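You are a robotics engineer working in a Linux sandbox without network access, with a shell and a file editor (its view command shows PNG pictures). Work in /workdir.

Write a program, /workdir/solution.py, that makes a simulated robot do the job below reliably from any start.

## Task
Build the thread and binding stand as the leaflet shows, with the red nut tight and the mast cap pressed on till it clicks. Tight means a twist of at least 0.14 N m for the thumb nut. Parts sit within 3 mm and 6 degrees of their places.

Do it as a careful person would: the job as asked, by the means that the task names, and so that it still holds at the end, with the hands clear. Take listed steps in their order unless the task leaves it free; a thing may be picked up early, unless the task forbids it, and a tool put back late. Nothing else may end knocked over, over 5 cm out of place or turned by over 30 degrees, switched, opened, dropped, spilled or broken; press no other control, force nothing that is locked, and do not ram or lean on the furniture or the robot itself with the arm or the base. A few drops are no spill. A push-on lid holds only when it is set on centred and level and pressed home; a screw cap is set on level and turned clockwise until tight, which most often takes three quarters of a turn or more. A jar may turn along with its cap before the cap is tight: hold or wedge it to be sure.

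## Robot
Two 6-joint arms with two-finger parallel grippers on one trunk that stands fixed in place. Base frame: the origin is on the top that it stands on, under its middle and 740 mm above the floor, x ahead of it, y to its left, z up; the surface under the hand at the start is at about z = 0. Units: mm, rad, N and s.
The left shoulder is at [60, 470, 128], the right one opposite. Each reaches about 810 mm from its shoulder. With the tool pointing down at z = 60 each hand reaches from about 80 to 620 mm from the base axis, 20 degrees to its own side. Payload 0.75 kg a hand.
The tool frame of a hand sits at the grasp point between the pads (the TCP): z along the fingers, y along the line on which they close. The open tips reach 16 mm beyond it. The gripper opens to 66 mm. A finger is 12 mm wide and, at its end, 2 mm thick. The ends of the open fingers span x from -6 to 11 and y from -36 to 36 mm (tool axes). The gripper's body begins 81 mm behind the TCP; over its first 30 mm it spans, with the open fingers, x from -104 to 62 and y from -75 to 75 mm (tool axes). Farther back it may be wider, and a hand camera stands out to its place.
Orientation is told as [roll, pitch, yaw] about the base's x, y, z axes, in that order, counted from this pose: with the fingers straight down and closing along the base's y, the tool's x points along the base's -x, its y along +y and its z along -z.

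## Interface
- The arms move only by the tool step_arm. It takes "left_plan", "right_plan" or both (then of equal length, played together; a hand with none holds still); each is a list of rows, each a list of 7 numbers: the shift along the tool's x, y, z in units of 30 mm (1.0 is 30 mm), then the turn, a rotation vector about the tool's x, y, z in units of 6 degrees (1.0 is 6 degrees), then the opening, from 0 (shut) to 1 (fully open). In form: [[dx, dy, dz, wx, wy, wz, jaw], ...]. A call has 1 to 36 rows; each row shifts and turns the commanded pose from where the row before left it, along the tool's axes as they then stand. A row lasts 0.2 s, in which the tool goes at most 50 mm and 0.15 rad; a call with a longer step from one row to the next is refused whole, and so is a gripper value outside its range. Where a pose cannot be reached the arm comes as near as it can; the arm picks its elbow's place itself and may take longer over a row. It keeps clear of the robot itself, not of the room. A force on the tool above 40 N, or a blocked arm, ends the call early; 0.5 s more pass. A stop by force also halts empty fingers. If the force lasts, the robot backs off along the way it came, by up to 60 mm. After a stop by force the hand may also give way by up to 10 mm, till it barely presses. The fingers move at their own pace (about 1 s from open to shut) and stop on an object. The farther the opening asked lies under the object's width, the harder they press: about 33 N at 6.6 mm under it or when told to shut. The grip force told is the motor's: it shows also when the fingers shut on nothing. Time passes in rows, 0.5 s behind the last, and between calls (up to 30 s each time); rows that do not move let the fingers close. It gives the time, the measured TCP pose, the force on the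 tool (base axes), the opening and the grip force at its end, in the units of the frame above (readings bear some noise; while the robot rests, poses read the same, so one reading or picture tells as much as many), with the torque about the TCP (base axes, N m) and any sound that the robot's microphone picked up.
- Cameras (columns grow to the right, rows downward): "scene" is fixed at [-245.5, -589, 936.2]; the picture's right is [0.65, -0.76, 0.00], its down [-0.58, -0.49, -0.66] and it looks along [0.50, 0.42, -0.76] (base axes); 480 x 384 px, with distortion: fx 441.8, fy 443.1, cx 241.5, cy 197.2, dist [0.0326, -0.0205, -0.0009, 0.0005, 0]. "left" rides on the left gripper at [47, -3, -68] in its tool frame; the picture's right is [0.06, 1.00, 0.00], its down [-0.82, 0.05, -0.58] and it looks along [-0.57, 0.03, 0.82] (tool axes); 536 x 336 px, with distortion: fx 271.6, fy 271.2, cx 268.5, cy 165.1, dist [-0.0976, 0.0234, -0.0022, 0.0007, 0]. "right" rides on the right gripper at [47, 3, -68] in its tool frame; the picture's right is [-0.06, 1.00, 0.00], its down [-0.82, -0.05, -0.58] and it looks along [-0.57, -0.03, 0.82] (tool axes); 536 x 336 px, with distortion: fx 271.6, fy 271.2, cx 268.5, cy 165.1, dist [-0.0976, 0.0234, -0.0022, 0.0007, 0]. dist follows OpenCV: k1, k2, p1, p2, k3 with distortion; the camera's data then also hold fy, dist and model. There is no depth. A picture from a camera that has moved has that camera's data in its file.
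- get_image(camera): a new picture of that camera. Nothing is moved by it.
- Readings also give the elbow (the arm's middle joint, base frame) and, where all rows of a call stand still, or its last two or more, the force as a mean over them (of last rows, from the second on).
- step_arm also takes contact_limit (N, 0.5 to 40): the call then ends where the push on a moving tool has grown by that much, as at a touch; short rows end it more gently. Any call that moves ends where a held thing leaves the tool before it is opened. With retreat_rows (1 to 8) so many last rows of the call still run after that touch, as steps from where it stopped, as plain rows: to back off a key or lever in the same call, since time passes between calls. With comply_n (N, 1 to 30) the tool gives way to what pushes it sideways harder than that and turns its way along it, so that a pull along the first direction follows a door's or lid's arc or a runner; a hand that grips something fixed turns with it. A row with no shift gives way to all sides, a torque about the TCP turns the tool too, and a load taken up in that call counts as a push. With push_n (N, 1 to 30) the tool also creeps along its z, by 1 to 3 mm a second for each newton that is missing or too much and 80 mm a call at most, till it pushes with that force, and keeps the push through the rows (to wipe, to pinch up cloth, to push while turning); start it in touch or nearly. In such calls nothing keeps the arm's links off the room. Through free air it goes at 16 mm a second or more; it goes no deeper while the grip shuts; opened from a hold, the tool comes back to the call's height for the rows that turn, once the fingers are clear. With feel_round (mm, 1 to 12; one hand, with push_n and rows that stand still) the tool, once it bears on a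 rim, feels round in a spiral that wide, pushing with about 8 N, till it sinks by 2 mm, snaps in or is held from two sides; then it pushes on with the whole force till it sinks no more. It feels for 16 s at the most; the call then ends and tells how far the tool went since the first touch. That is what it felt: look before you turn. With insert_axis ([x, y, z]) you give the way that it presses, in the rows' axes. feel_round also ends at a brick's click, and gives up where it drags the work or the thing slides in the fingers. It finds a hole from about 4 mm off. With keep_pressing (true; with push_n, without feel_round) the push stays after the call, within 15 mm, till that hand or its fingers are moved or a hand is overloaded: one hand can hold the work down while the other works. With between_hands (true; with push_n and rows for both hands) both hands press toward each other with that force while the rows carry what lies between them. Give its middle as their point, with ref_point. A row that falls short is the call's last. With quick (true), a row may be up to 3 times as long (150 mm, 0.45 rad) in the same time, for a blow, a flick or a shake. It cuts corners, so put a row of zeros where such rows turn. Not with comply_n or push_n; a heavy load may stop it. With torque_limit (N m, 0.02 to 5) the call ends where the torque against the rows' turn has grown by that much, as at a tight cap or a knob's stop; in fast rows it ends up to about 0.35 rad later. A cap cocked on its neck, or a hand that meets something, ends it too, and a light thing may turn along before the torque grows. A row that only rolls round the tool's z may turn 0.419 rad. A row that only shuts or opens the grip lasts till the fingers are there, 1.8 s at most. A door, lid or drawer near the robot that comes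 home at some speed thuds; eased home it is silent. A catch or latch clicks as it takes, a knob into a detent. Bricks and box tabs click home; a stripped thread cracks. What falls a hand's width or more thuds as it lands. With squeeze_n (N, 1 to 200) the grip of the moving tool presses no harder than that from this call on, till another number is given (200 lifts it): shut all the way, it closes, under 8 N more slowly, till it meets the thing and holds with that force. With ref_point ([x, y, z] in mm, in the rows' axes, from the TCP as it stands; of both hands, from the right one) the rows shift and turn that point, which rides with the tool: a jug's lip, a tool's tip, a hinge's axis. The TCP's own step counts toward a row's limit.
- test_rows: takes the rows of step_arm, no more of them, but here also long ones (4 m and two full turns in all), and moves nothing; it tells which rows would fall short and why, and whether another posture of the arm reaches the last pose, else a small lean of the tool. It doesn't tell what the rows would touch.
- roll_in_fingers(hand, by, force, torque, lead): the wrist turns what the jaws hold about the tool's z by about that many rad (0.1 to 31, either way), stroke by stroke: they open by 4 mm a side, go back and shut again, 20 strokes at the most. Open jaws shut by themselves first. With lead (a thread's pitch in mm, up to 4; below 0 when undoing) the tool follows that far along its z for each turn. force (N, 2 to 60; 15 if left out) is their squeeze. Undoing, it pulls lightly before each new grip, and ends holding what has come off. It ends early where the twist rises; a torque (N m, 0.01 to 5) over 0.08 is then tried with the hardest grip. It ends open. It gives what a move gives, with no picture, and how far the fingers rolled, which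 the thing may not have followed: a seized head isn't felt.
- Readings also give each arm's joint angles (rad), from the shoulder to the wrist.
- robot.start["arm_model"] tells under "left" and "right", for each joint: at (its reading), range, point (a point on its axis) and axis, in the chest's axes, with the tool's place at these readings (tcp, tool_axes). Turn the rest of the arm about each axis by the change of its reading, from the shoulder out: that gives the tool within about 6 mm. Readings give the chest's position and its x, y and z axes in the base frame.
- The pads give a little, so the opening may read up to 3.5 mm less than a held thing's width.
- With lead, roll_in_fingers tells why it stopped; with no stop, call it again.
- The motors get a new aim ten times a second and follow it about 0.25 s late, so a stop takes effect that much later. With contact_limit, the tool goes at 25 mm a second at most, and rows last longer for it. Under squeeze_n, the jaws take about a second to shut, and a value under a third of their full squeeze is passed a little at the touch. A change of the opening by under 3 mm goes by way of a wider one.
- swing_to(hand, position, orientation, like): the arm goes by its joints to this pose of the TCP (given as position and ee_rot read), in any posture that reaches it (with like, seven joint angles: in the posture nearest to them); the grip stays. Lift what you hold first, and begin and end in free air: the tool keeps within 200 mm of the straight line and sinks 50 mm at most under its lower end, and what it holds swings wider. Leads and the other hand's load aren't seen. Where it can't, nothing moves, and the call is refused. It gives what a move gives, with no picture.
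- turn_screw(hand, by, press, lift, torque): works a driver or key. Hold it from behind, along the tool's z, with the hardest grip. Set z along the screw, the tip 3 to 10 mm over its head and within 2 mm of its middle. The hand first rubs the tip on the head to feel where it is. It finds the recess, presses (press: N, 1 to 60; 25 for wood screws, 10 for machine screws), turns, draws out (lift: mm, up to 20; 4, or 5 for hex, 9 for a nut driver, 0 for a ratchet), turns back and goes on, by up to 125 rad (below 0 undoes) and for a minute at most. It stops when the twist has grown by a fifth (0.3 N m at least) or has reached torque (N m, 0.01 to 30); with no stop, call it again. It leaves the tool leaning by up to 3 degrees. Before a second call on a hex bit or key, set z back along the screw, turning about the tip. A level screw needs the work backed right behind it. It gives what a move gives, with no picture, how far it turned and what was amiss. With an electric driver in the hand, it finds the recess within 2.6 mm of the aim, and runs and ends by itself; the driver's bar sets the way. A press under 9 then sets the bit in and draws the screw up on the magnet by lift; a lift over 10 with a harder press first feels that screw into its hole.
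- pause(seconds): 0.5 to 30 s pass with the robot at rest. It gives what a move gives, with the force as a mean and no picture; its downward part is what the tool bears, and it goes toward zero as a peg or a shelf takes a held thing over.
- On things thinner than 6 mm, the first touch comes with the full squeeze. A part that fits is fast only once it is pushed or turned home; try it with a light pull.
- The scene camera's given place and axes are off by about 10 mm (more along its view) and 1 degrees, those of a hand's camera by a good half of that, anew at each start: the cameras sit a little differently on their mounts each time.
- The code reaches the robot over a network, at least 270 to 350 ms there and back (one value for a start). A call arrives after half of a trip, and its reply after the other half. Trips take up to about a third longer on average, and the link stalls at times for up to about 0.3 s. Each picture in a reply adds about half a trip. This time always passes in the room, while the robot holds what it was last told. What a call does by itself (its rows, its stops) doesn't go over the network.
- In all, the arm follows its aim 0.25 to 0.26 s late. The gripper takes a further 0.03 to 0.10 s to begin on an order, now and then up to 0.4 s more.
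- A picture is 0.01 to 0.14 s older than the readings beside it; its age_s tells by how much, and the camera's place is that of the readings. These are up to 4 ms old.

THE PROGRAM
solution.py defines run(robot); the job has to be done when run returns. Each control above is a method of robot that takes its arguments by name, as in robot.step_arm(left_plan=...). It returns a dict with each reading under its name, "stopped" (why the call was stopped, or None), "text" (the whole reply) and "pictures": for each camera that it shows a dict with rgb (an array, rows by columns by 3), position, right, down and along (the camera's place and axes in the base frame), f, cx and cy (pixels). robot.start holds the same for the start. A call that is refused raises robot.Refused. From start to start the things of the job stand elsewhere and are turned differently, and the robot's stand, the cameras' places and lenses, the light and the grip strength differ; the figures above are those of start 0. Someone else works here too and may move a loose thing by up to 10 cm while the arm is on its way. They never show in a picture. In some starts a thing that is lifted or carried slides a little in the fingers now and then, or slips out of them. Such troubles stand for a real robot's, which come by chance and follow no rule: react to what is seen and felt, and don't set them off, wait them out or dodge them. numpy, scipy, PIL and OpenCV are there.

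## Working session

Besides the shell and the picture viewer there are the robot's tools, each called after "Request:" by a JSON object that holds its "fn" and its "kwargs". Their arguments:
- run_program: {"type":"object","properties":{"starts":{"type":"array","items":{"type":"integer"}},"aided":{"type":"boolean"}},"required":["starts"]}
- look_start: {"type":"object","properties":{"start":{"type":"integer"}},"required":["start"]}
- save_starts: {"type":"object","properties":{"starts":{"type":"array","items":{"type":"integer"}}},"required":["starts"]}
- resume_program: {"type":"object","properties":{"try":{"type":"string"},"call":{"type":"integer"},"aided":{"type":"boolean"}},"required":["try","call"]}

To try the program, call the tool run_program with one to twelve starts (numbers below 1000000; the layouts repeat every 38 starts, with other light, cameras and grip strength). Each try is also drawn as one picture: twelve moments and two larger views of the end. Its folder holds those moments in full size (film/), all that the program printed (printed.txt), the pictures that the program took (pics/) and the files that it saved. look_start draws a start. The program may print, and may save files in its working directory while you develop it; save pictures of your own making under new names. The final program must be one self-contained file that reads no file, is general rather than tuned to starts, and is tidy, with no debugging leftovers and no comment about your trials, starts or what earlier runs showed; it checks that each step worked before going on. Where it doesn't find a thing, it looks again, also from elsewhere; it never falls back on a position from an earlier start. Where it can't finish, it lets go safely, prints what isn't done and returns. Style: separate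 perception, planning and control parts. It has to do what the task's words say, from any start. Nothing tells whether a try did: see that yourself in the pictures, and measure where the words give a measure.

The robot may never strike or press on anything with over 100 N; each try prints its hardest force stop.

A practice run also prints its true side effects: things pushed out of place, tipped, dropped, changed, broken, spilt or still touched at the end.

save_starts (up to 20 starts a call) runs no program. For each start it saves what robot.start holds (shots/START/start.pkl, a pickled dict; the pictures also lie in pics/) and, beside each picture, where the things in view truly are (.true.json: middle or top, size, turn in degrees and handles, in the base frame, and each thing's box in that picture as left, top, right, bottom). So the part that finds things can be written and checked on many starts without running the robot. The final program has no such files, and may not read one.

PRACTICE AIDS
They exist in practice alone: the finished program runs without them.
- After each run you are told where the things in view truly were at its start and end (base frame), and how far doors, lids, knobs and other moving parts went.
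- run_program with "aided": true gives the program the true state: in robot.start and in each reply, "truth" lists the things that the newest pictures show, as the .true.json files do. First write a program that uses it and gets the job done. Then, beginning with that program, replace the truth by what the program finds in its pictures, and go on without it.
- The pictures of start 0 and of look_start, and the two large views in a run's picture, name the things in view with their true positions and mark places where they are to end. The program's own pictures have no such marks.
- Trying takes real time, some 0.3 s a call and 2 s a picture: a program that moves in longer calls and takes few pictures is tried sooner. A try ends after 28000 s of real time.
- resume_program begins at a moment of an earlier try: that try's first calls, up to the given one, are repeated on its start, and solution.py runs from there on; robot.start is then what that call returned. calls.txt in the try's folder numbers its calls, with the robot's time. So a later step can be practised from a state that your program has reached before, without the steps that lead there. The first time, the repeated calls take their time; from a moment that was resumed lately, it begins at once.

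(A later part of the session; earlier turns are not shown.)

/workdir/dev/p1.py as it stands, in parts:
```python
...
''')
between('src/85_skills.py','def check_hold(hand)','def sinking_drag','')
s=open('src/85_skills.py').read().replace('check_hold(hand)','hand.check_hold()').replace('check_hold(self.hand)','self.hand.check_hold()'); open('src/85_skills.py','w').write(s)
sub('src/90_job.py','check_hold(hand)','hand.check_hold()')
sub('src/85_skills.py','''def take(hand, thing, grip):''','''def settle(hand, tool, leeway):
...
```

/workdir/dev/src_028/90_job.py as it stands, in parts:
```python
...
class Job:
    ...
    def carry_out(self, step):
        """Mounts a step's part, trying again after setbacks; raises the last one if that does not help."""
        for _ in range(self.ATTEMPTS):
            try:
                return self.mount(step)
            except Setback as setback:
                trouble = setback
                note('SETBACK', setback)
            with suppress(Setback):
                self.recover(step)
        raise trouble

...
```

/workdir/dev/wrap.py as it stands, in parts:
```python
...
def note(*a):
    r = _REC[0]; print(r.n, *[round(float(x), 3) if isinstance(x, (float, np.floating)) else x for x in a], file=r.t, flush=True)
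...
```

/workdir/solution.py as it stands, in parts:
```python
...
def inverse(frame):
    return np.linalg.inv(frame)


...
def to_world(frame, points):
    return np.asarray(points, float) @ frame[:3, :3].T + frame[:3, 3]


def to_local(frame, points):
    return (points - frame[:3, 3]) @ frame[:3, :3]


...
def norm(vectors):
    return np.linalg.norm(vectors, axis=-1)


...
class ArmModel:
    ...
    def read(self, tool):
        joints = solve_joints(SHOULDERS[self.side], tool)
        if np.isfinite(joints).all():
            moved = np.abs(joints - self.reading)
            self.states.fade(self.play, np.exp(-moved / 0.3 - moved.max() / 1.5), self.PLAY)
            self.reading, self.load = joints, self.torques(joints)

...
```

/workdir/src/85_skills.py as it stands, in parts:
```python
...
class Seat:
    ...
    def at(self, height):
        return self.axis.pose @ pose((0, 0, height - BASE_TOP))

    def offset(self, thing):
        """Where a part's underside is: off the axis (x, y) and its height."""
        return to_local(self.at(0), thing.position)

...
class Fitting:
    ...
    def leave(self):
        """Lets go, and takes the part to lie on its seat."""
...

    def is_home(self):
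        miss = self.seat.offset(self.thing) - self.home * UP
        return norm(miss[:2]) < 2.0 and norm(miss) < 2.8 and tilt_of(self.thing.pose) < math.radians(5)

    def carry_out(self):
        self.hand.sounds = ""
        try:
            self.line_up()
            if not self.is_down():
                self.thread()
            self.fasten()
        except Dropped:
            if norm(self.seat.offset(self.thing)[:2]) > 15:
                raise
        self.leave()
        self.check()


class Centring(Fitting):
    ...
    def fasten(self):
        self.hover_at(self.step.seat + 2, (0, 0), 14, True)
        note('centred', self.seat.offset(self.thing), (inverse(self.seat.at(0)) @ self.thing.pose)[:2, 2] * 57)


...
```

```bash
cd /workdir; cat src/10_basics.py src/70_control.py
```

```text
"""Builds the thread and binding stand with two arms.

Perception fits the parts' shapes to the hand cameras' pictures and keeps all poses, with the arms'
reading errors, in one Kalman filter. Planning chooses grips, routes and viewpoints. Control moves the
hands: one threads a part on while the other watches, and each step is checked before the next.
"""
import math
from collections import namedtuple
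from contextlib import suppress
from copy import copy
from functools import lru_cache, reduce
from itertools import permutations

import cv2
import numpy as np
from scipy.sparse.csgraph import dijkstra
from scipy.spatial.distance import cdist
from scipy.spatial.transform import Rotation

# ======================================================================================
# Geometry and kinematics (mm and rad; poses are 4 x 4 matrices in the base frame)
# ======================================================================================

UP = np.array([0.0, 0.0, 1.0])
TOOL_DOWN = np.diag([-1.0, 1.0, -1.0])


def turn(vector):
    return cv2.Rodrigues(np.asarray(vector, float))[0]


def turn_vector(rotation):
    return Rotation.from_matrix(rotation).as_rotvec()


def about(axis, angle):
    """Rotation matrices about a coordinate axis (0, 1 or 2) for any array of angles."""
    angle = np.asarray(angle, float)
    i, j = (axis + 1) % 3, (axis + 2) % 3
    out = np.zeros(angle.shape + (3, 3))
    out[..., axis, axis] = 1
    out[..., i, i] = out[..., j, j] = np.cos(angle)
    out[..., j, i] = np.sin(angle)
    out[..., i, j] = -out[..., j, i]
    return out


def pose(position=(0, 0, 0), rotation=np.eye(3)):
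    position = np.asarray(position, float)
    out = np.zeros(np.broadcast_shapes(position.shape[:-1], rotation.shape[:-2]) + (4, 4))
    out[..., :3, :3], out[..., :3, 3], out[..., 3, 3] = rotation, position, 1
    return out


def inverse(frame):
    return np.linalg.inv(frame)


def shifted(frame, shift):
    out = frame.copy()
    out[..., :3, 3] += shift
    return out


def to_world(frame, points):
    return np.asarray(points, float) @ frame[:3, :3].T + frame[:3, 3]


def to_local(frame, points):
    return (points - frame[:3, 3]) @ frame[:3, :3]


def skew(v):
    return np.array([[0, -v[2], v[1]], [v[2], 0, -v[0]], [-v[1], v[0], 0]])


def twist_at(point):
    """Carries a twist from the base's origin to a point."""
    return np.block([[np.eye(3), -skew(point)], [np.zeros((3, 3)), np.eye(3)]])


def norm(vectors):
    return np.linalg.norm(vectors, axis=-1)


def wrap(angle, period=2 * np.pi):
    return (angle + period / 2) % period - period / 2


def yaw_of(frame):
    return math.atan2(frame[1, 0] - frame[0, 1], frame[0, 0] + frame[1, 1])


def tilt_of(frame):
    return math.acos(np.clip(frame[2, 2], -1, 1))


def tool_rotation(heading, lean=0.0):
    """Fingers down and closing across the heading; a positive lean points them forward."""
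    return about(2, heading) @ about(1, -np.asarray(lean)) @ TOOL_DOWN


def blend(start, end, steps):
    """Poses along the straight line from start (left out) to end."""
    share = np.arange(1, steps + 1)[:, None] / steps
    vector = turn_vector(start[:3, :3].T @ end[:3, :3])
    return pose(start[:3, 3] + share * (end[:3, 3] - start[:3, 3]),
                start[:3, :3] @ Rotation.from_rotvec(share * vector).as_matrix())


def gap_between(start, end):
    """Distance and angle between two poses."""
    return norm(end[:3, 3] - start[:3, 3]), norm(turn_vector(start[:3, :3].T @ end[:3, :3]))


UPPER_ARM = np.array([59.55, 0.0, 300.0])
FOREARM = 300.0
HAND = 199.75
JOINT_LOW = np.array([-3.0, -1.75, 0.33, -2.9, 0.22, -2.95])
JOINT_HIGH = np.array([3.0, 1.17, 3.0, 2.9, 2.12, 2.95])
JOINT_AXES = (2, 1, 1, 2, 1, 2)


def link_frames(shoulder, joints):
    """Poses of the six links and of the TCP, for one posture or many."""
    joints = np.asarray(joints, float)
    offsets = (shoulder, (0, 0, 0), UPPER_ARM, (0, 0, FOREARM), (0, 0, 0), (0, 0, 0))
    frames = [np.eye(4)]
    for i, axis in enumerate(JOINT_AXES):
        frames.append(frames[-1] @ pose(offsets[i], about(axis, joints[..., i])))
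    frames.append(frames[-1] @ pose((0, 0, HAND)))
    return np.stack(frames[1:], axis=-3)


def forward(shoulder, joints):
    return link_frames(shoulder, joints)[..., 6, :, :]


def solve_joints(shoulder, tool):
    """Elbow-up joint angles for one tool pose or many; NaN where the arm is too short."""
    wrist = tool[..., :3, 3] - HAND * tool[..., :3, 2] - shoulder
    waist = np.arctan2(wrist[..., 1], wrist[..., 0])
    upper, crank = norm(UPPER_ARM), math.atan2(UPPER_ARM[0], UPPER_ARM[2])
    cosine = (norm(wrist) ** 2 - upper ** 2 - FOREARM ** 2) / (2 * upper * FOREARM)
    bend = np.arccos(np.where(np.abs(cosine) <= 1, cosine, np.nan))
    lift = (np.arctan2(norm(wrist[..., :2]), wrist[..., 2]) - crank
            - np.arctan2(FOREARM * np.sin(bend), upper + FOREARM * np.cos(bend)))
    rest = np.swapaxes(about(2, waist) @ about(1, lift + bend + crank), -1, -2) @ tool[..., :3, :3]
    return np.stack([waist, lift, bend + crank, np.arctan2(rest[..., 1, 2], rest[..., 0, 2]),
                     np.arccos(np.clip(rest[..., 2, 2], -1, 1)),
                     np.arctan2(rest[..., 2, 1], -rest[..., 2, 0])], axis=-1)


def joint_room(joints):
    """How far postures stay inside the joint ranges; below zero outside or out of reach."""
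    return np.nan_to_num(np.minimum(joints - JOINT_LOW, JOINT_HIGH - joints), nan=-1).min(axis=-1)


def joint_twists(frames):
    """Twist (shift of the origin, turn) of everything behind each joint, per rad: 6 x 6."""
    axes = np.array([frames[i, :3, axis] for i, axis in enumerate(JOINT_AXES)])
    return np.hstack([np.cross(frames[:6, :3, 3], axes), axes]).T


LINK_WEIGHTS = ((1, 7.85, (42, 0, 214)), (2, 3.14, (0, 0, 105)), (3, 4.02, (0, 0, -50)),
                (4, 1.18, (0, 0, 45)), (5, 6.38, (-12, 0, 85)))


def joint_loads(frames, push=0.0):
    """Torque on each joint, in N m, from the arm's weight and from the hand pushing down with so many N."""
    twists = joint_twists(frames)
    torques = np.zeros(6)
    for link, weight, centre in (*LINK_WEIGHTS, (6, -push, (0, 0, 20))):
        rise = twists[2] + np.cross(twists[3:].T, to_world(frames[link], centre))[:, 2]
        torques[:link + 1] -= 1e-3 * weight * rise[:link + 1]
    return torques


# ======================================================================================
# Control 1: moving a hand along true poses, against the joints' sag and friction
# ======================================================================================

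class Setback(Exception):
    """A step did not work as planned."""


class NoWay(Setback):
    """A pose cannot be reached; nothing has moved."""


class Dropped(Setback):
    """The fingers hold nothing."""


class Lost(Exception):
    """A thing is nowhere on the table; trying again will not help."""


SAG = np.array([0, 3.0, 2.6, 20, 10, 0]) * 1e-3              # rad per N m of weight
DRAG = np.array([2.7, 1.0, 7.0, 3.0, 3.5, 3.5]) * 1e-3      # rad that a moving joint trails
DRAG_PER_LOAD = np.array([0, 2.0, 0, 0, 0, 0]) * 1e-3
FELL_SHORT = 12.0
ROW_SHIFT, ROW_TURN, MOST_ROWS = 30.0, math.radians(6), 36


def row_between(start, end, jaw):
    step = inverse(start) @ end
    return [*(step[:3, 3] / ROW_SHIFT).tolist(), *(turn_vector(step[:3, :3]) / ROW_TURN).tolist(), jaw]


class Hand:
    """One arm. `command` is the pose that the robot was last told, `held` the thing in the fingers."""

    def __init__(self, robot, world, side):
        self.robot, self.world, self.side, self.model = robot, world, side, world.arms[side]
        self.command = tool_reading(robot.start, side)
        self.jaw, self.held, self.reply, self.sounds = 1.0, None, robot.start, ""
        self.sense, self.bias, self.posture = np.zeros(6), np.zeros(6), self.model.joints

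    @property
    def pose(self):
        return self.model.pose

    @property
    def goal(self):
        """The true pose that the last move aimed at."""
        return forward(self.model.shoulder, self.posture)

    @property
    def upthrust(self):
        """The upward force that the motors report; on the way down, friction accounts for some of it."""
        return self.reply[self.side + "_ft_force"][2]

    @property
    def torque(self):
        """The torque that the motors report against turning clockwise, seen from above."""
        return self.reply[self.side + "_ft_torque"][2]

    def take_in(self, reply):
        self.reply, self.sounds = reply, self.sounds + str(reply.get("heard") or "")
        for side, model in self.world.arms.items():
            if side + "_position" in reply:
                model.read(tool_reading(reply, side))
                model.opening, model.angles = reply[side + "_opening"], reply[side + "_joint angles"]
        return reply

    def aim_for(self, joints, push=0.0):
        """The command that brings the joints, moving as `sense` says, to a true posture."""
        load = self.model.torques(joints, push)
        trail = SAG * load - self.sense * (DRAG + DRAG_PER_LOAD * np.abs(load)) + self.bias
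        return forward(SHOULDERS[self.side], joints - self.model.errors(load) - trail)

    def rows_to(self, aim):
        shift, angle = gap_between(self.command, aim)
        stages = [self.command, *blend(self.command, aim, 1 + int(max(shift / 48, angle / 0.145)))]
        self.command = aim
        return [row_between(start, end, self.jaw) for start, end in zip(stages, stages[1:])]

    def rows_along(self, postures, onward=False):
        rows, last, self.posture = [], self.posture if onward else self.model.joints, postures[-1]
        for joints in postures:
            self.sense, last = np.clip(self.sense + (joints - last) / 0.002, -1, 1), joints
            rows += self.rows_to(self.aim_for(joints))
        return rows

    def still(self, count):
        return [[0.0] * 6 + [self.jaw]] * count

    def play(self, rows, **options):
        """Plays rows; False if the robot ended them early."""
        for first in range(0, len(rows), MOST_ROWS):
            try:
                self.take_in(self.robot.step_arm(**{self.side + "_plan": rows[first:first + MOST_ROWS]}, **options))
            except self.robot.Refused as refusal:
                self.resync()
                raise Setback(f"a move of the {self.side} hand was refused: {refusal}") from refusal
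            if self.reply["stopped"]:
                return False
        return True

    def resync(self):
        """Gives the robot an absolute command again after it has changed the command by itself."""
        self.sense[:], self.posture = 0, self.model.joints
        for rise in (0, 15, 40, 80):
            self.command = shifted(self.aim_for(self.model.joints), rise * UP)
            angles = Rotation.from_matrix(self.command[:3, :3] @ TOOL_DOWN).as_euler("xyz")
            with suppress(self.robot.Refused):
                return self.take_in(self.robot.swing_to(hand=self.side, position=self.command[:3, 3].tolist(),
                                                        orientation=angles.tolist(), like=list(self.model.angles)))
        self.command = tool_reading(self.reply, self.side)

    def between(self, waypoints, stride=34.0):
        """Postures a row apart along joint moves through the waypoints."""
        postures = [self.model.joints]
        for end in waypoints:
            tools = forward(self.model.shoulder, np.linspace(postures[-1], end, 9))
            shift, angle = 8 * np.max([gap_between(*pair) for pair in zip(tools, tools[1:])], axis=0)
            count = 2 + int(max(shift / stride, angle / 0.12))
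            share = np.linspace(0, 1, count + 1)[1:, None]
            postures += list(postures[-1] + (share - np.sin(2 * np.pi * share) / 4 / count) * (end - postures[-1]))
            postures.append(end)
        return postures[1:-1]

    def follow(self, postures, free=True, onward=False):
        """Moves through true postures. A move through free air teaches how far the joints trail."""
        start = self.model.joints
        played = self.play(self.rows_along(postures, onward))
        if not played or (free and norm(self.pose[:3, 3] - self.goal[:3, 3]) > FELL_SHORT):
            reason = self.reply["stopped"] or "held back"
            self.resync()
            if self.held and "left the tool" in reason:
                self.lose()
            if free:
                self.back_out(np.array([start, *postures]))
            raise Setback(f"the {self.side} hand was {reason}")
        if free:
            miss = np.clip(self.model.joints - postures[-1], -0.02, 0.02)
            self.bias += np.where(np.abs(postures[-1] - start) > 0.004, 0.5, 0.2) * miss

    def back_out(self, postures):
        """Marks where a move was held up as a place to avoid, and goes back a little the way it came."""
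        reached = Space.sweep(self.model.joints, postures).argmin()
        self.world.bumps[self.side].append(postures[min(reached + 1, len(postures) - 1)])
        self.play(self.rows_along(postures[reached::-1][:6]))
        self.resync()

    def lose(self):
        thing, self.held = self.held, None
        self.world.forget(thing)
        raise Dropped(f"the {thing.kind} is not in the fingers")

    def check_hold(self):
        if self.model.opening < 0.6 * GRIPS[self.held.kind].width - 1.5:
            self.lose()

    def space(self, **options):
        load = (self.held.shape, self.held.local) if self.held else None
        return Space(self.world, self.side, self.model.opening, load, **options)

    def travel(self, tool, margins=(ROUTE_MARGIN, *NARROW_MARGINS)):
        """Goes round all obstacles to a pose, with the first margin that leaves a way."""
        space = self.space()
        goal, valid = space.postures(tool)
        for margin in margins if valid else ():
            waypoints = space.route(self.model.joints, goal, margin)
            if waypoints is not None:
                return self.follow(self.between(waypoints))
        raise NoWay(f"the {self.side} hand finds no free way")

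    def slide(self, tool, stride=12.0, free=True, onward=False):
        """Goes straight to a pose, from where the hand is or (onward) from the last move's goal."""
        start = self.goal if onward else self.pose
        shift, angle = gap_between(start, tool)
        joints = solve_joints(self.model.shoulder, blend(start, tool, 2 + int(max(shift / stride, angle / 0.08))))
        if not np.isfinite(joints).all():
            raise NoWay(f"the {self.side} hand cannot reach there")
        self.follow(joints, free, onward)

    def may_reach(self, tools, opening):
        """Asks the robot, without moving, whether it would let the hand take these poses in turn."""
        postures = solve_joints(self.model.shoulder, np.array(tools))
        if not np.isfinite(postures).all():
            return False
        aims = [self.command, *map(self.aim_for, [*np.linspace(self.model.joints, postures[0], 5)[1:], *postures[1:]])]
        rows = [row_between(start, end, opening / FULL_OPENING) for start, end in zip(aims, aims[1:])]
        with suppress(self.robot.Refused):
            return "fall short" not in self.robot.test_rows(**{self.side + "_plan": rows})["text"]
        return True

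    def press(self, force):
        """Bears straight down where the hand stands, by commanding as much more as the joints give."""
        self.posture = self.model.joints
        if not self.play(self.rows_to(self.aim_for(self.posture, force)) + self.still(1)):
            self.resync()

    def twist(self, wrist, pace=0.4, **options):
        """Turns the last joint alone to an angle, by `pace` rad a row; False if the robot ended that early."""
        angle = wrist - self.posture[5]
        count = 1 + int(abs(angle) / pace)
        played = self.play([[0, 0, 0, 0, 0, angle / count / ROW_TURN, self.jaw]] * count, **options)
        self.command = self.command @ pose(rotation=about(2, angle))
        self.posture = np.r_[self.posture[:5], wrist if played else self.model.joints[5]]
        return played

    def set_jaws(self, opening, **options):
        self.jaw = float(np.clip(opening / FULL_OPENING, 0, 1))
        self.play(self.still(1), **options)

    def picture(self):
        data = self.robot.get_image(camera=self.side)["pictures"][self.side]
        return Picture(self.side, data, self.model.opening, self.world.arms[OTHER[self.side]].balls())

    def look(self, *subjects):
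        """Takes a picture and updates the world; returns the things measured in it."""
        return self.world.absorb(self.picture(), subjects)

    def go_to_one_of(self, tools):
        """Travels to the first of these poses to which there is a way; False if there is none."""
        for tool in tools[:3]:
            with suppress(NoWay):
                self.travel(tool, [ROUTE_MARGIN])
                return True
        return False


def move_together(hands, waypoints):
    """Plays joint moves of both hands at once."""
    plans = [hand.rows_along(hand.between([goal])) for hand, goal in zip(hands, waypoints)]
    length = max(len(rows) for rows in plans)
    plans = [rows + hand.still(length - len(rows)) for hand, rows in zip(hands, plans)]
    for first in range(0, length, MOST_ROWS):
        reply = hands[0].take_in(hands[0].robot.step_arm(
            **{hand.side + "_plan": rows[first:first + MOST_ROWS] for hand, rows in zip(hands, plans)}))
        if reply["stopped"]:
            for hand in hands:
                hand.resync()
            break
```

```bash
cd /workdir; ls runs | tail -30; ls runs/028* | head -30; ls dev | head -100
```

```text
025_start46
025_start47
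025_start48
025_start49
026_start41
026_start48
027_start50
027_start51
027_start52
027_start53
027_start54
027_start55
027_start56
027_start57
027_start58
027_start59
027_start60
027_start61
028_start62
028_start63
028_start64
028_start65
028_start66
028_start67
028_start68
028_start69
028_start70
028_start71
028_start72
028_start73
runs/028_start62:
calls.txt
film
film.png
pics
printed.txt
solution.py

runs/028_start63:
calls.txt
film
film.png
pics
printed.txt
solution.py

runs/028_start64:
calls.txt
film
film.png
pics
printed.txt
solution.py

runs/028_start65:
calls.txt
film
film.png
pics
printed.txt
c.py
cap.py
ed.py
edit.py
f1.py
f2.py
f3.py
final_028.py
fl.py
geo.py
j.py
kin.py
lib.py
m.py
mask_left.npy
mask_right.npy
p1.py
p2.py
p3.py
p4.py
par.sh
r56.py
sl.py
src_028
sv.py
t1.py
wrap.py
z.py
```

```bash
cd /workdir; for s in 50 51 52 53 54 55 56 57 58 59 60 61; do echo "== $s"; grep -E "centred|placed (blue|yellow)" runs/027_start$s/trace.txt | cut -c1-150; done; ls runs/027_start57; cat runs/028_start62/printed.txt; tail -3 runs/028_start62/calls.txt
```

```text
== 50
372 centred [ 0.81  0.85 45.87] [-0.2  -0.01]
377 placed blue cone 2 True [ 1.5   0.85 45.31] [0.02 0.13]
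420 centred [-0.2  -1.   45.97] [-0.09  0.07]
425 placed yellow cone 2 True [-0.97 -0.62 45.36] [-0.73  0.5 ]
== 51
358 centred [-0.13  0.18 47.27] [-0.09  0.13]
363 placed blue cone 2 True [-0.88 -0.88 45.46] [0.1 0.3]
401 centred [ 0.64 -0.7  48.16] [-0.24  0.04]
406 placed yellow cone 2 True [ 0.    0.19 44.75] [-0.02  0.12]
== 52
379 centred [ 0.29 -0.19 45.96] [-0.13  0.  ]
384 placed blue cone 2 True [ 0.27 -0.79 45.86] [0.13 0.09]
425 centred [ 0.99  0.17 45.98] [-0.34  0.2 ]
435 placed yellow cone 4 True [-0.97  1.85 45.34] [ 0.64 -0.56]
454 centred [-0.21 -0.08 45.92] [ 0.05 -0.14]
460 placed yellow cone 2 True [-0.35  0.06 45.12] [ 0.3  -0.27]
== 53
470 centred [ 0.71  0.61 46.73] [-0.07 -0.06]
475 placed blue cone 2 True [ 0.48  1.36 45.74] [-0.11  0.07]
511 centred [-0.04  0.18 46.52] [-0.36  0.14]
516 placed yellow cone 2 True [ 0.87 -0.07 45.08] [ 0.53 -0.33]
== 54
386 centred [-0.2   0.07 46.87] [ 0.15 -0.12]
391 placed blue cone 2 True [-1.33  0.22 45.87] [0.46 0.27]
429 centred [-0.69 -0.37 47.76] [-0.09  0.12]
434 placed yellow cone 2 True [-0.52 -0.34 45.37] [-0.45 -0.02]
== 55
384 centred [ 0.48 -0.44 47.75] [-0.13  0.1 ]
390 placed blue cone 2 True [-0.71  1.67 45.54] [-0.14 -0.06]
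431 centred [ 0.48  0.65 47.42] [ 0.08 -0.03]
437 placed yellow cone 2 True [-0.62  1.49 45.34] [ 0.19 -0.16]
== 56
408 centred [ 0.38 -0.23 47.75] [-0.51  0.3 ]
414 placed blue cone 2 True [ 1.25 -0.48 45.66] [0.1  0.13]
457 centred [ 0.56  0.66 48.16] [0.   0.11]
466 placed yellow cone 4 True [ 1.52  1.35 45.  ] [0.52 1.03]
485 centred [ 0.84 -0.21 45.85] [0.01 0.  ]
490 placed yellow cone 2 True [ 0.66  0.1  45.38] [0.9  0.08]
== 57
371 centred [-0.04  0.08 45.66] [ 0.2  -0.16]
377 placed blue cone 2 True [-0.39  0.17 45.63] [ 0.2  -0.05]
417 centred [-0.25 -0.31 47.75] [-0.13  0.49]
422 placed yellow cone 2 True [-0.45  0.01 45.39] [-0.64  0.51]
== 58
406 centred [ 0.39  0.05 45.96] [-0.09 -0.03]
412 placed blue cone 2 True [-0.11 -0.19 45.64] [ 0.03 -0.05]
448 centred [ 0.52 -1.13 46.88] [ 0.01 -0.01]
453 placed yellow cone 2 True [ 1.71 -0.54 45.26] [0.29 0.18]
== 59
366 centred [-0.51 -0.38 46.55] [-0.11 -0.02]
371 placed blue cone 2 True [-0.95 -0.55 46.22] [ 0.09 -0.02]
410 centred [ 0.17  0.14 50.31] [-0.03  0.07]
416 placed yellow cone 2 True [ 0.53  0.87 45.36] [ 0.43 -0.24]
== 60
399 centred [-0.45 -1.04 46.16] [0.17 0.11]
405 placed blue cone 2 True [-0.93 -1.23 45.76] [0.14 0.08]
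446 centred [ 0.55 -0.62 46.54] [-0.05  0.15]
451 placed yellow cone 2 True [ 1.33  0.83 45.42] [0.   0.21]
== 61
415 centred [-0.09 -0.24 46.61] [0.08 0.29]
420 placed blue cone 2 True [-0.39 -0.07 46.13] [-0.03  0.11]
460 centred [ 0.28 -1.15 47.07] [-0.2   0.29]
465 placed yellow cone 2 True [-0.79 -0.38 45.44] [-0.73  0.31]
calls.txt
ck_0.pkl
ck_1.pkl
ck_10.pkl
ck_11.pkl
ck_12.pkl
ck_13.pkl
ck_14.pkl
ck_15.pkl
ck_16.pkl
ck_17.pkl
ck_18.pkl
ck_19.pkl
ck_2.pkl
ck_3.pkl
ck_4.pkl
ck_5.pkl
ck_6.pkl
ck_7.pkl
ck_8.pkl
ck_9.pkl
film.png
moves.pkl
o_046.jpg
o_048.jpg
o_052.jpg
o_054.jpg
o_057.jpg
o_060.jpg
o_070.jpg
o_073.jpg
o_077.jpg
o_079.jpg
o_083.jpg
o_085.jpg
o_088.jpg
o_090.jpg
o_101.jpg
o_104.jpg
o_108.jpg
o_110.jpg
o_114.jpg
o_116.jpg
o_119.jpg
o_121.jpg
o_134.jpg
o_137.jpg
o_141.jpg
o_143.jpg
o_147.jpg
o_149.jpg
o_152.jpg
o_154.jpg
o_169.jpg
o_172.jpg
o_179.jpg
o_181.jpg
o_185.jpg
o_187.jpg
o_190.jpg
o_192.jpg
o_204.jpg
o_212.jpg
o_215.jpg
o_222.jpg
o_224.jpg
o_228.jpg
o_230.jpg
o_233.jpg
o_235.jpg
o_255.jpg
o_258.jpg
o_262.jpg
o_264.jpg
o_268.jpg
o_270.jpg
o_273.jpg
o_275.jpg
o_289.jpg
o_292.jpg
o_299.jpg
o_301.jpg
o_305.jpg
o_307.jpg
o_310.jpg
o_312.jpg
o_328.jpg
o_331.jpg
o_338.jpg
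o_340.jpg
o_344.jpg
o_346.jpg
o_349.jpg
o_351.jpg
o_369.jpg
o_374.jpg
o_377.jpg
o_381.jpg
o_383.jpg
o_387.jpg
o_389.jpg
o_392.jpg
o_394.jpg
o_415.jpg
o_420.jpg
o_422.jpg
o_429.jpg
o_431.jpg
o_435.jpg
o_437.jpg
o_440.jpg
o_442.jpg
o_460.jpg
o_463.jpg
o_467.jpg
o_469.jpg
o_473.jpg
o_475.jpg
o_478.jpg
o_480.jpg
o_496.jpg
o_499.jpg
o_503.jpg
o_505.jpg
o_509.jpg
o_511.jpg
o_514.jpg
o_516.jpg
o_529.jpg
o_532.jpg
o_536.jpg
o_538.jpg
o_542.jpg
o_544.jpg
o_547.jpg
o_549.jpg
o_563.jpg
o_566.jpg
o_574.jpg
o_576.jpg
o_580.jpg
o_582.jpg
o_585.jpg
o_587.jpg
o_597.jpg
o_606.jpg
o_609.jpg
o_613.jpg
o_615.jpg
o_619.jpg
o_621.jpg
o_624.jpg
o_626.jpg
o_634.jpg
o_676.jpg
o_680.jpg
o_682.jpg
o_686.jpg
o_688.jpg
o_691.jpg
o_694.jpg
o_704.jpg
o_707.jpg
o_711.jpg
o_713.jpg
o_717.jpg
o_719.jpg
o_722.jpg
o_724.jpg
o_736.jpg
o_739.jpg
o_746.jpg
o_748.jpg
o_752.jpg
o_754.jpg
o_757.jpg
o_759.jpg
o_767.jpg
o_775.jpg
o_786.jpg
o_794.jpg
o_797.jpg
o_799.jpg
o_807.jpg
o_814.jpg
printed.txt
solution.py
trace.txt
The stand is built, with the nut tight and the cap clicked on.
801 1451.0 s swing_to
802 1454.4 s step_arm
803 1455.4 s swing_to
```

```bash
cd /workdir; cat src/20_shapes.py | sed -n 1,291p
```

```text
# ======================================================================================
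# Shapes of the parts (origin: middle of the underside, z up)
# ======================================================================================

RIM, FLANK, LINE = range(3)


class Shape:
    """Edges that a camera can see, and the solid rounds and boxes that hide things."""

    def __init__(self):
        self.edges, self.styles, self.rounds, self.boxes = [], [], [], []

    def edge(self, style, start, end, arc=(0, 2 * np.pi), faint=False):
        """start and end are (x, y, z, radius); a faint edge shows only in silhouette."""
        self.edges.append([*start, *end])
        self.styles.append([style, *arc, faint])
        return self

    def rim(self, z, radius, x=0, y=0, **options):
        return self.edge(RIM, (x, y, z, radius), (x, y, z, radius), **options)

    def line(self, start, end, faint=False):
        return self.edge(LINE, (*start, 0), (*end, 0), faint=faint)

    def lathe(self, *profile, x=0, y=0, sharp=(), plain=()):
        """A turned body from (z, radius) points; sharp rims always show, plain ones never."""
        for i, (z, radius) in enumerate(profile):
            if i not in plain:
                self.rim(z, radius, x, y, faint=i not in sharp)
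        for (z0, r0), (z1, r1) in zip(profile, profile[1:]):
            self.rounds.append([x, y, z0, r0, z1, r1])
            self.edge(FLANK, (x, y, z0, r0), (x, y, z1, r1))
        return self

    def puck(self, height, radius, bevel):
        return self.lathe((0, radius - bevel), (bevel, radius), (height - bevel, radius),
                          (height, radius - bevel))

    def frame(self, z, half_x, half_y, x=0, y=0):
        corners = [(x + i * half_x, y + j * half_y, z) for i, j in ((-1, -1), (1, -1), (1, 1), (-1, 1))]
        for start, end in zip(corners, corners[1:] + corners[:1]):
            self.line(start, end)
        return self

    def box(self, z0, z1, half_x, half_y, x=0, y=0, foot=True):
        self.boxes.append([x - half_x, y - half_y, z0, x + half_x, y + half_y, z1])
        for z in (z1, z0)[:1 + foot]:
            self.frame(z, half_x, half_y, x, y)
        for i in (-half_x, half_x):
            for j in (-half_y, half_y):
                self.line((x + i, y + j, z0), (x + i, y + j, z1))
        return self

    def join(self, other, x, y, z):
        self.edges += list(other.edges + (x, y, z, 0) * 2)
        self.styles += list(other.styles)
        self.rounds += list(other.rounds + (x, y, z, 0, z, 0))
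        self.boxes += list(other.boxes + (x, y, z) * 2)
        return self

    def done(self):
        self.edges, self.styles = np.array(self.edges, float), np.array(self.styles, float)
        self.rounds = np.array(self.rounds, float).reshape(-1, 6)
        self.boxes = np.array(self.boxes, float).reshape(-1, 6)
        angles = np.linspace(0, 2 * np.pi, 24, endpoint=False)
        ring = np.c_[np.cos(angles), np.sin(angles), 0 * angles]
        self.hulls = [np.vstack([ring * r0 + (x, y, z0), ring * r1 + (x, y, z1)])
                      for x, y, z0, r0, z1, r1 in self.rounds]
        self.hulls += [np.array([(x, y, z) for x in box[0::3] for y in box[1::3] for z in box[2::3]])
                       for box in self.boxes]
        points = np.vstack(self.hulls + [self.edges[:, :3], self.edges[:, 4:7]])
        self.low, self.high = points.min(axis=0), points.max(axis=0)
        self.centre = (self.low + self.high) / 2
        self.radius = norm(points - self.centre).max()
        return self

    def hides(self, points, eye, margin=0.12, span=(0.0, 1.0)):
        """Which points have a solid, shrunk by the margin, on their way to the eye."""
        way = eye - points
        way = np.where(np.abs(way) < 1e-9, 1e-9, way)
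        x, y, z0, r0, z1, r1 = self.rounds.T[:, :, None]
        ends = np.stack([z0 + margin - points[:, 2], z1 - margin - points[:, 2]]) / way[:, 2]
        first, last = np.maximum(ends.min(axis=0), span[0]), np.minimum(ends.max(axis=0), span[1])
        slope = (r1 - r0) / (z1 - z0)
        dx, dy, radius = points[:, 0] - x, points[:, 1] - y, r0 - margin + slope * (points[:, 2] - z0)
        a = way[:, 0] ** 2 + way[:, 1] ** 2 - (slope * way[:, 2]) ** 2
        b = dx * way[:, 0] + dy * way[:, 1] - radius * slope * way[:, 2]
        c = dx ** 2 + dy ** 2 - radius ** 2
        nearest = np.clip(-b / np.where(np.abs(a) < 1e-9, 1e-9, a), first, last)
        depth = np.minimum.reduce([a * t * t + 2 * b * t + c for t in (first, last, nearest)])
        ends = np.stack([self.boxes[:, None, :3] + margin - points,
                         self.boxes[:, None, 3:] - margin - points]) / way
        return (((depth < 0) & (first < last)).any(axis=0)
                | (np.maximum(ends.min(axis=0).max(axis=2), span[0])
                   < np.minimum(ends.max(axis=0).min(axis=2), span[1])).any(axis=0))

    def distance(self, points):
        """How far each point lies outside the solids."""
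        x, y, z0, r0, z1, r1 = self.rounds.T[:, :, None]
        level = np.clip(points[:, 2], z0, z1)
        outside = np.hypot(points[:, 0] - x, points[:, 1] - y) - r0 - (r1 - r0) * (level - z0) / (z1 - z0)
        beyond = points - np.clip(points, self.boxes[:, None, :3], self.boxes[:, None, 3:])
        return np.vstack([np.hypot(np.maximum(outside, 0), points[:, 2] - level), norm(beyond)]).min(axis=0)

    def outline(self, eye, pitch):
        """Edge points seen from the eye, about pitch rad apart, and their directions."""
        samples = [np.zeros((0, 3))]
        for i, (edge, (style, first, last, _)) in enumerate(zip(self.edges, self.styles)):
            sight = eye - (edge[:3] + edge[4:7]) / 2
            distance = math.sqrt(sight @ sight)
            if style == RIM:
                count = int(np.clip(edge[3] * (last - first) / distance / pitch, 4, 120))
                angles = first + (np.arange(count) + 0.5) / count * (last - first)
                samples.append(np.c_[np.full(count, i), np.zeros(count), angles])
                continue
            along = edge[4:7] - edge[:3]
            length = math.sqrt(max(along @ along - (along @ sight / distance) ** 2, 0))
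            count = int(min(length / distance / pitch, 80))
            angles = [0.0]
            if style == FLANK:
                sight = eye - edge[:3]
                cosine = (edge[3] + (edge[7] - edge[3]) / along[2] * sight[2]) / (norm(sight[:2]) + 1e-9)
                angles = [math.atan2(sight[1], sight[0]) + side * math.acos(cosine)
                          for side in (-1, 1) if abs(cosine) < 0.95]
            for angle in angles if count > 1 else ():
                samples.append(np.c_[np.full(count - 1, i), np.arange(1, count) / count, np.full(count - 1, angle)])
        index, share, angle = np.vstack(samples).T
        edges, styles = self.edges[index.astype(int)], self.styles[index.astype(int)]

        def point(share, angle):
            middle = edges[:, :4] + share[:, None] * (edges[:, 4:] - edges[:, :4])
            return middle[:, :3] + middle[:, 3:] * np.c_[np.cos(angle), np.sin(angle), 0 * angle]

        points, on_rim = point(share, angle), styles[:, 0] == RIM
        directions = point(share + 1e-3 * ~on_rim, angle + 1e-3 * on_rim) - points
        shown = ~self.hides(points, eye) & ~((styles[:, 3] > 0) & self.hides(points, eye, span=(-1.0, 0.0)))
        return points[shown], directions[shown] / norm(directions[shown])[:, None]


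OUTER_PIN_Y, MAST_Y, INNER_PIN_Y, STUD_Y = 144.7, 82.7, 20.7, -122.4
BASE_TOP, PIN_SOCKET_TOP, MAST_SOCKET_TOP, BOSS_TOP, SHAFT_TOP, STUD_TOP = 15.0, 32.8, 43.0, 24.0, 85.0, 97.0
MAST_SHOULDER, MAST_NECK, MAST_LENGTH, PIN_LENGTH, RACK_FLOOR = 226.0, 237.5, 246.0, 100.0, 6.0
RACKED = (("mast", 0.0), ("pin", -48.0), ("pin", -96.0))
LEAFLET_LEAN = 0.545
FITTINGS = (("socket", OUTER_PIN_Y), ("socket", INNER_PIN_Y), ("mast socket", MAST_Y), ("stud", STUD_Y))


def deck_shape():
    """The base without its fittings."""
    shape, half_x, half_y = Shape(), 37.4, 177.2
    for z0, z1, radius in ((3.9, 14, 20.2), (14, BASE_TOP, 19.4)):
        shape.boxes += [[-half_x - radius, -half_y, z0, half_x + radius, half_y, z1],
                        [-half_x, -half_y - radius, z0, half_x, half_y + radius, z1]]
        shape.rounds += [[i * half_x, j * half_y, z0, radius, z1, radius] for i in (-1, 1) for j in (-1, 1)]
    for z, radius in ((3.9, 20.2), (14, 20.2), (BASE_TOP, 19.4)):
        for k, (i, j) in enumerate(((1, 1), (-1, 1), (-1, -1), (1, -1))):
            shape.rim(z, radius, i * half_x, j * half_y, arc=(k * np.pi / 2, (k + 1) * np.pi / 2), faint=True)
        for i in (-1, 1):
            shape.line((i * (half_x + radius), -half_y, z), (i * (half_x + radius), half_y, z), faint=True)
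            shape.line((-half_x, i * (half_y + radius), z), (half_x, i * (half_y + radius), z), faint=True)
    return shape


def stud_shape():
    shape = Shape()
    for z0, z1, radius in ((BASE_TOP, BOSS_TOP, 14.8), (BOSS_TOP, SHAFT_TOP, 5), (SHAFT_TOP, STUD_TOP, 4)):
        shape.lathe((z0 - BASE_TOP, radius), (z1 - BASE_TOP, radius), plain=[0], sharp=[1])
    return shape


def mast_shape():
    shape = Shape().box(0, MAST_SHOULDER, 6, 6).box(MAST_SHOULDER, MAST_NECK, 4, 4, foot=False)
    return shape.lathe((MAST_NECK, 2.45), (MAST_LENGTH - 1, 2.45), (MAST_LENGTH, 1.6), plain=[0])


def guide_shape():
    shape = Shape().box(0, 12, 9.8, 9.8).frame(12, 4.4, 4.4)
    shape.boxes.append([-4.7, -62.1, 0, 4.7, 62.1, 12])
    for side in (-1, 1):
        shape.lathe((0, 8.5), (12, 8.5), y=side * 62.1, sharp=[0]).rim(12, 4.2, y=side * 62.1)
        for x in (-4.7, 4.7):
            for z in (0, 12):
                shape.line((x, side * 9.8, z), (x, side * 55, z), faint=True)
    return shape


def cone_shape():
    shape = Shape().lathe((10, 34), (102, 24.6), (108, 16), sharp=[0], plain=[2])
    return shape.lathe((108, 12), (120, 12), sharp=[0, 1]).rim(120, 9)


def post_shape():
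    """The robot's own pole, which leans backward."""
    shape = Shape().lathe((0, 52), (70, 52), (130, 30))
    for x, z0, z1 in ((-10, 70, 150), (-45, 150, 250), (-80, 250, 350), (-115, 350, 600)):
        shape.lathe((z0, 35), (z1, 35), x=x)
    return shape


SHAPES = {kind: shape.done() for kind, shape in {
    "deck": deck_shape(),
    "socket": Shape().lathe((0, 11.8), (17.5, 11.8), plain=[0], sharp=[1]).rim(17.5, 4.1),
    "mast socket": Shape().box(0, 28, 10.9, 10.9).frame(28, 6.4, 6.4),
    "stud": stud_shape(),
    "rack": Shape().box(0, 31.4, 28.2, 45.9, y=-69.8).box(RACK_FLOOR, 38.4, 14.7, 14.7),
    "leaflet": Shape().box(0, 297, 1.5, 210, x=1.5),
    "arm foot": Shape().lathe((0, 108), (75, 98)).lathe((75, 62), (130, 62)).box(0, 60, 60, 45, x=-140),
    "post": post_shape(),
    "pin": Shape().lathe((0, 3.2), (0.8, 4), (PIN_LENGTH - 0.8, 4), (PIN_LENGTH, 3.2)),
    "plate": Shape().puck(2.9, 46, 0.3).lathe((2.9, 10.9), (15, 10.9), sharp=[0, 1]).rim(15, 4.25),
    "foam": Shape().puck(9, 28.9, 0.6).rim(9, 11.7),
    "holder": Shape().lathe((0, 15.3), (35, 13.1), (41, 11), sharp=[0, 2]).rim(41, 4.3),
    "blue cone": cone_shape(),
    "yellow cone": cone_shape(),
    "felt": Shape().puck(8, 20, 0.9).rim(8, 5.3),
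    "disc": Shape().puck(3.9, 65, 0.3).lathe((3.9, 17.9), (15, 17.9), plain=[0], sharp=[1]).rim(15, 5.2),
    "roll": Shape().puck(22, 48, 1.3).rim(22, 22.6).rim(22, 19.5),
    "collar": Shape().puck(12, 12, 0.9).rim(12, 5.3),
    "nut": Shape().lathe((0, 10), (3.8, 10), plain=[1]).lathe((3.8, 15.7), (14.8, 15.7), (16, 14.5)).rim(16, 3.9),
    "mast": mast_shape(),
    "guide": guide_shape(),
    "cap": Shape().lathe((0, 8.8), (11.6, 8.8), (14.7, 7.4), sharp=[0]),
}.items()}
SHAPES["base"] = reduce(lambda shape, fitting: shape.join(SHAPES[fitting[0]], 0, fitting[1], BASE_TOP),
                        FITTINGS, deck_shape()).done()

# A finger, from the middle of the closed jaws (tool axes): the edges that the hand's camera
# sees, and the corners of its blade and root.
FINGER_EDGES = np.array([[(8.5, 1.15, 15.15), (16.1, 18.35, -23.3)], [(9.0, 0, 14.4), (-1.1, -0.1, 14.3)],
                         [(-0.7, -0.25, 16.0), (-18.3, 4.7, -32.5)]])
FINGER_HULLS = ([(9, 0, 15.5), (8.5, 1.3, 15.5), (-1, -0.2, 15.5), (20.5, 28, -45), (20, 5, -45),
                 (-30, 7.5, -62), (-30, 36, -62)],
                [(x, y, z) for x, z in ((19, -40), (26, -47), (26, -60), (-25, -62)) for y in (6.5, 42)])
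FULL_OPENING = 66.0
PAD = np.array([4.0, 0.0, 15.5])        # middle of the fingertips' ends, in the tool frame


def finger_places(points, opening):
    """The points of both fingers at an opening."""
    return [(np.asarray(points, float) + (0, opening / 2, 0)) * (1, side, 1) for side in (-1, 1)]


def jaws_shape(opening):
    shape = Shape()
    for start, end in np.vstack(finger_places(FINGER_EDGES, opening)):
        shape.line(start + 0.1 * (end - start), end - 0.1 * (end - start))
    return shape.done()


# Slices of a finger (z, x from, x to, y from, y to, balls) and balls (x, y, z, radius), in tool axes
FINGER_SLICES = ((13.5, -1.5, 9.5, 0, 3, 3), (8, -3.5, 10.5, 0.7, 5, 3), (1, -6, 12, 1.4, 8, 3),
                 (-9, -10, 13.5, 2.4, 12.5, 3), (-21, -14, 16, 3.6, 17.5, 3), (-36, -20, 19, 5, 24, 3),
                 (-54, -28, 26, 6, 38, 2), (-72, -28, 26, 6, 42, 2))
HAND_BALLS = np.array([(x, y, -98, 18) for x in (-14, 14) for y in (-36, -12, 12, 36)]
                      + [(0, 0, -130, 36), (0, 0, -165, 34), (0, 0, -200, 38), (48, 0, -80, 20),
                         (-48, 0, -112, 22), (-82, -7, -105, 23), (-82, 7, -105, 23)], float)
ARM_BALLS = ([(1, 0, 0, z, 44) for z in range(60, 301, 60)] + [(2, 0, 0, z, 42) for z in range(0, 300, 50)])


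def finger_balls(opening):
    balls = np.array([(x, (y0 + y1 + opening) / 2, z, (y1 - y0) / 2) for z, x0, x1, y0, y1, count in FINGER_SLICES
                      for x in np.linspace(x0 + (y1 - y0) / 2, x1 - (y1 - y0) / 2, count)])
    return np.vstack([balls, balls * (1, -1, 1, 1)])


def arm_balls(frames, tool_balls):
    """Centres (postures, balls, 3) and radii of the balls that stand for an arm."""
    links = np.array([ball[0] for ball in ARM_BALLS] + [6] * len(tool_balls))
    balls = np.vstack([np.array(ARM_BALLS, float)[:, 1:], tool_balls])
    frames = frames.reshape(-1, 7, 4, 4)[:, links]
    return np.einsum("knij,nj->kni", frames[..., :3, :3], balls[:, :3]) + frames[..., :3, 3], balls[:, 3]


class Balls:
    """An arm as something that hides things."""

    def __init__(self, centres, radii):
        self.centres, self.radii = centres, radii
        self.centre = centres.mean(axis=0)
        self.radius = (norm(centres - self.centre) + radii).max()

    def hides(self, points, eye, margin=0.0):
        way, offsets = points - eye, self.centres - eye
        lengths = (way * way).sum(axis=1)[:, None]
        along = way @ offsets.T
        share = np.clip(along / lengths, 0, 1)
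        return ((offsets ** 2).sum(axis=1) - 2 * share * along + share ** 2 * lengths
                < (self.radii - 3 * margin) ** 2).any(axis=1)
```

```bash
cd /workdir; python - <<'E'
import re
p='src/90_job.py'; s=open(p).read()
a="""                trouble = setback
                note('SETBACK', setback)
"""
b="""                trouble = setback
                print(f"Setback with the {step.kind}: {setback}.")
                note('SETBACK', setback)
"""
assert a in s; open(p,'w').write(s.replace(a,b))
p='src/85_skills.py'; s=open(p).read()
a="""        note('centred', self.seat.offset(self.thing), (inverse(self.seat.at(0)) @ self.thing.pose)[:2, 2] * 57)
"""
b=a+"""
    def is_home(self):
        middle = to_local(self.seat.at(0), to_world(self.thing.pose, self.thing.shape.centre))
        return norm(middle[:2]) < 1.9 and super().is_home()
"""
assert a in s; s=s.replace(a,b)
a="""                raise
        self.leave()
"""
b="""                raise
            print(f"The {self.step.kind} slipped from the fingers right over its seat.")
        self.leave()
"""
assert a in s; s=s.replace(a,b)
open(p,'w').write(s)
E
./mkfinal.sh; diff solution.py dev/final_028.py
```

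```text
2745 solution.py
2502d2501
<             print(f"The {self.step.kind} slipped from the fingers right over its seat.")
2515,2518d2513
<     def is_home(self):
<         middle = to_local(self.seat.at(0), to_world(self.thing.pose, self.thing.shape.centre))
<         return norm(middle[:2]) < 1.9 and super().is_home()
< 
2721d2715
<                 print(f"Setback with the {step.kind}: {setback}.")
```

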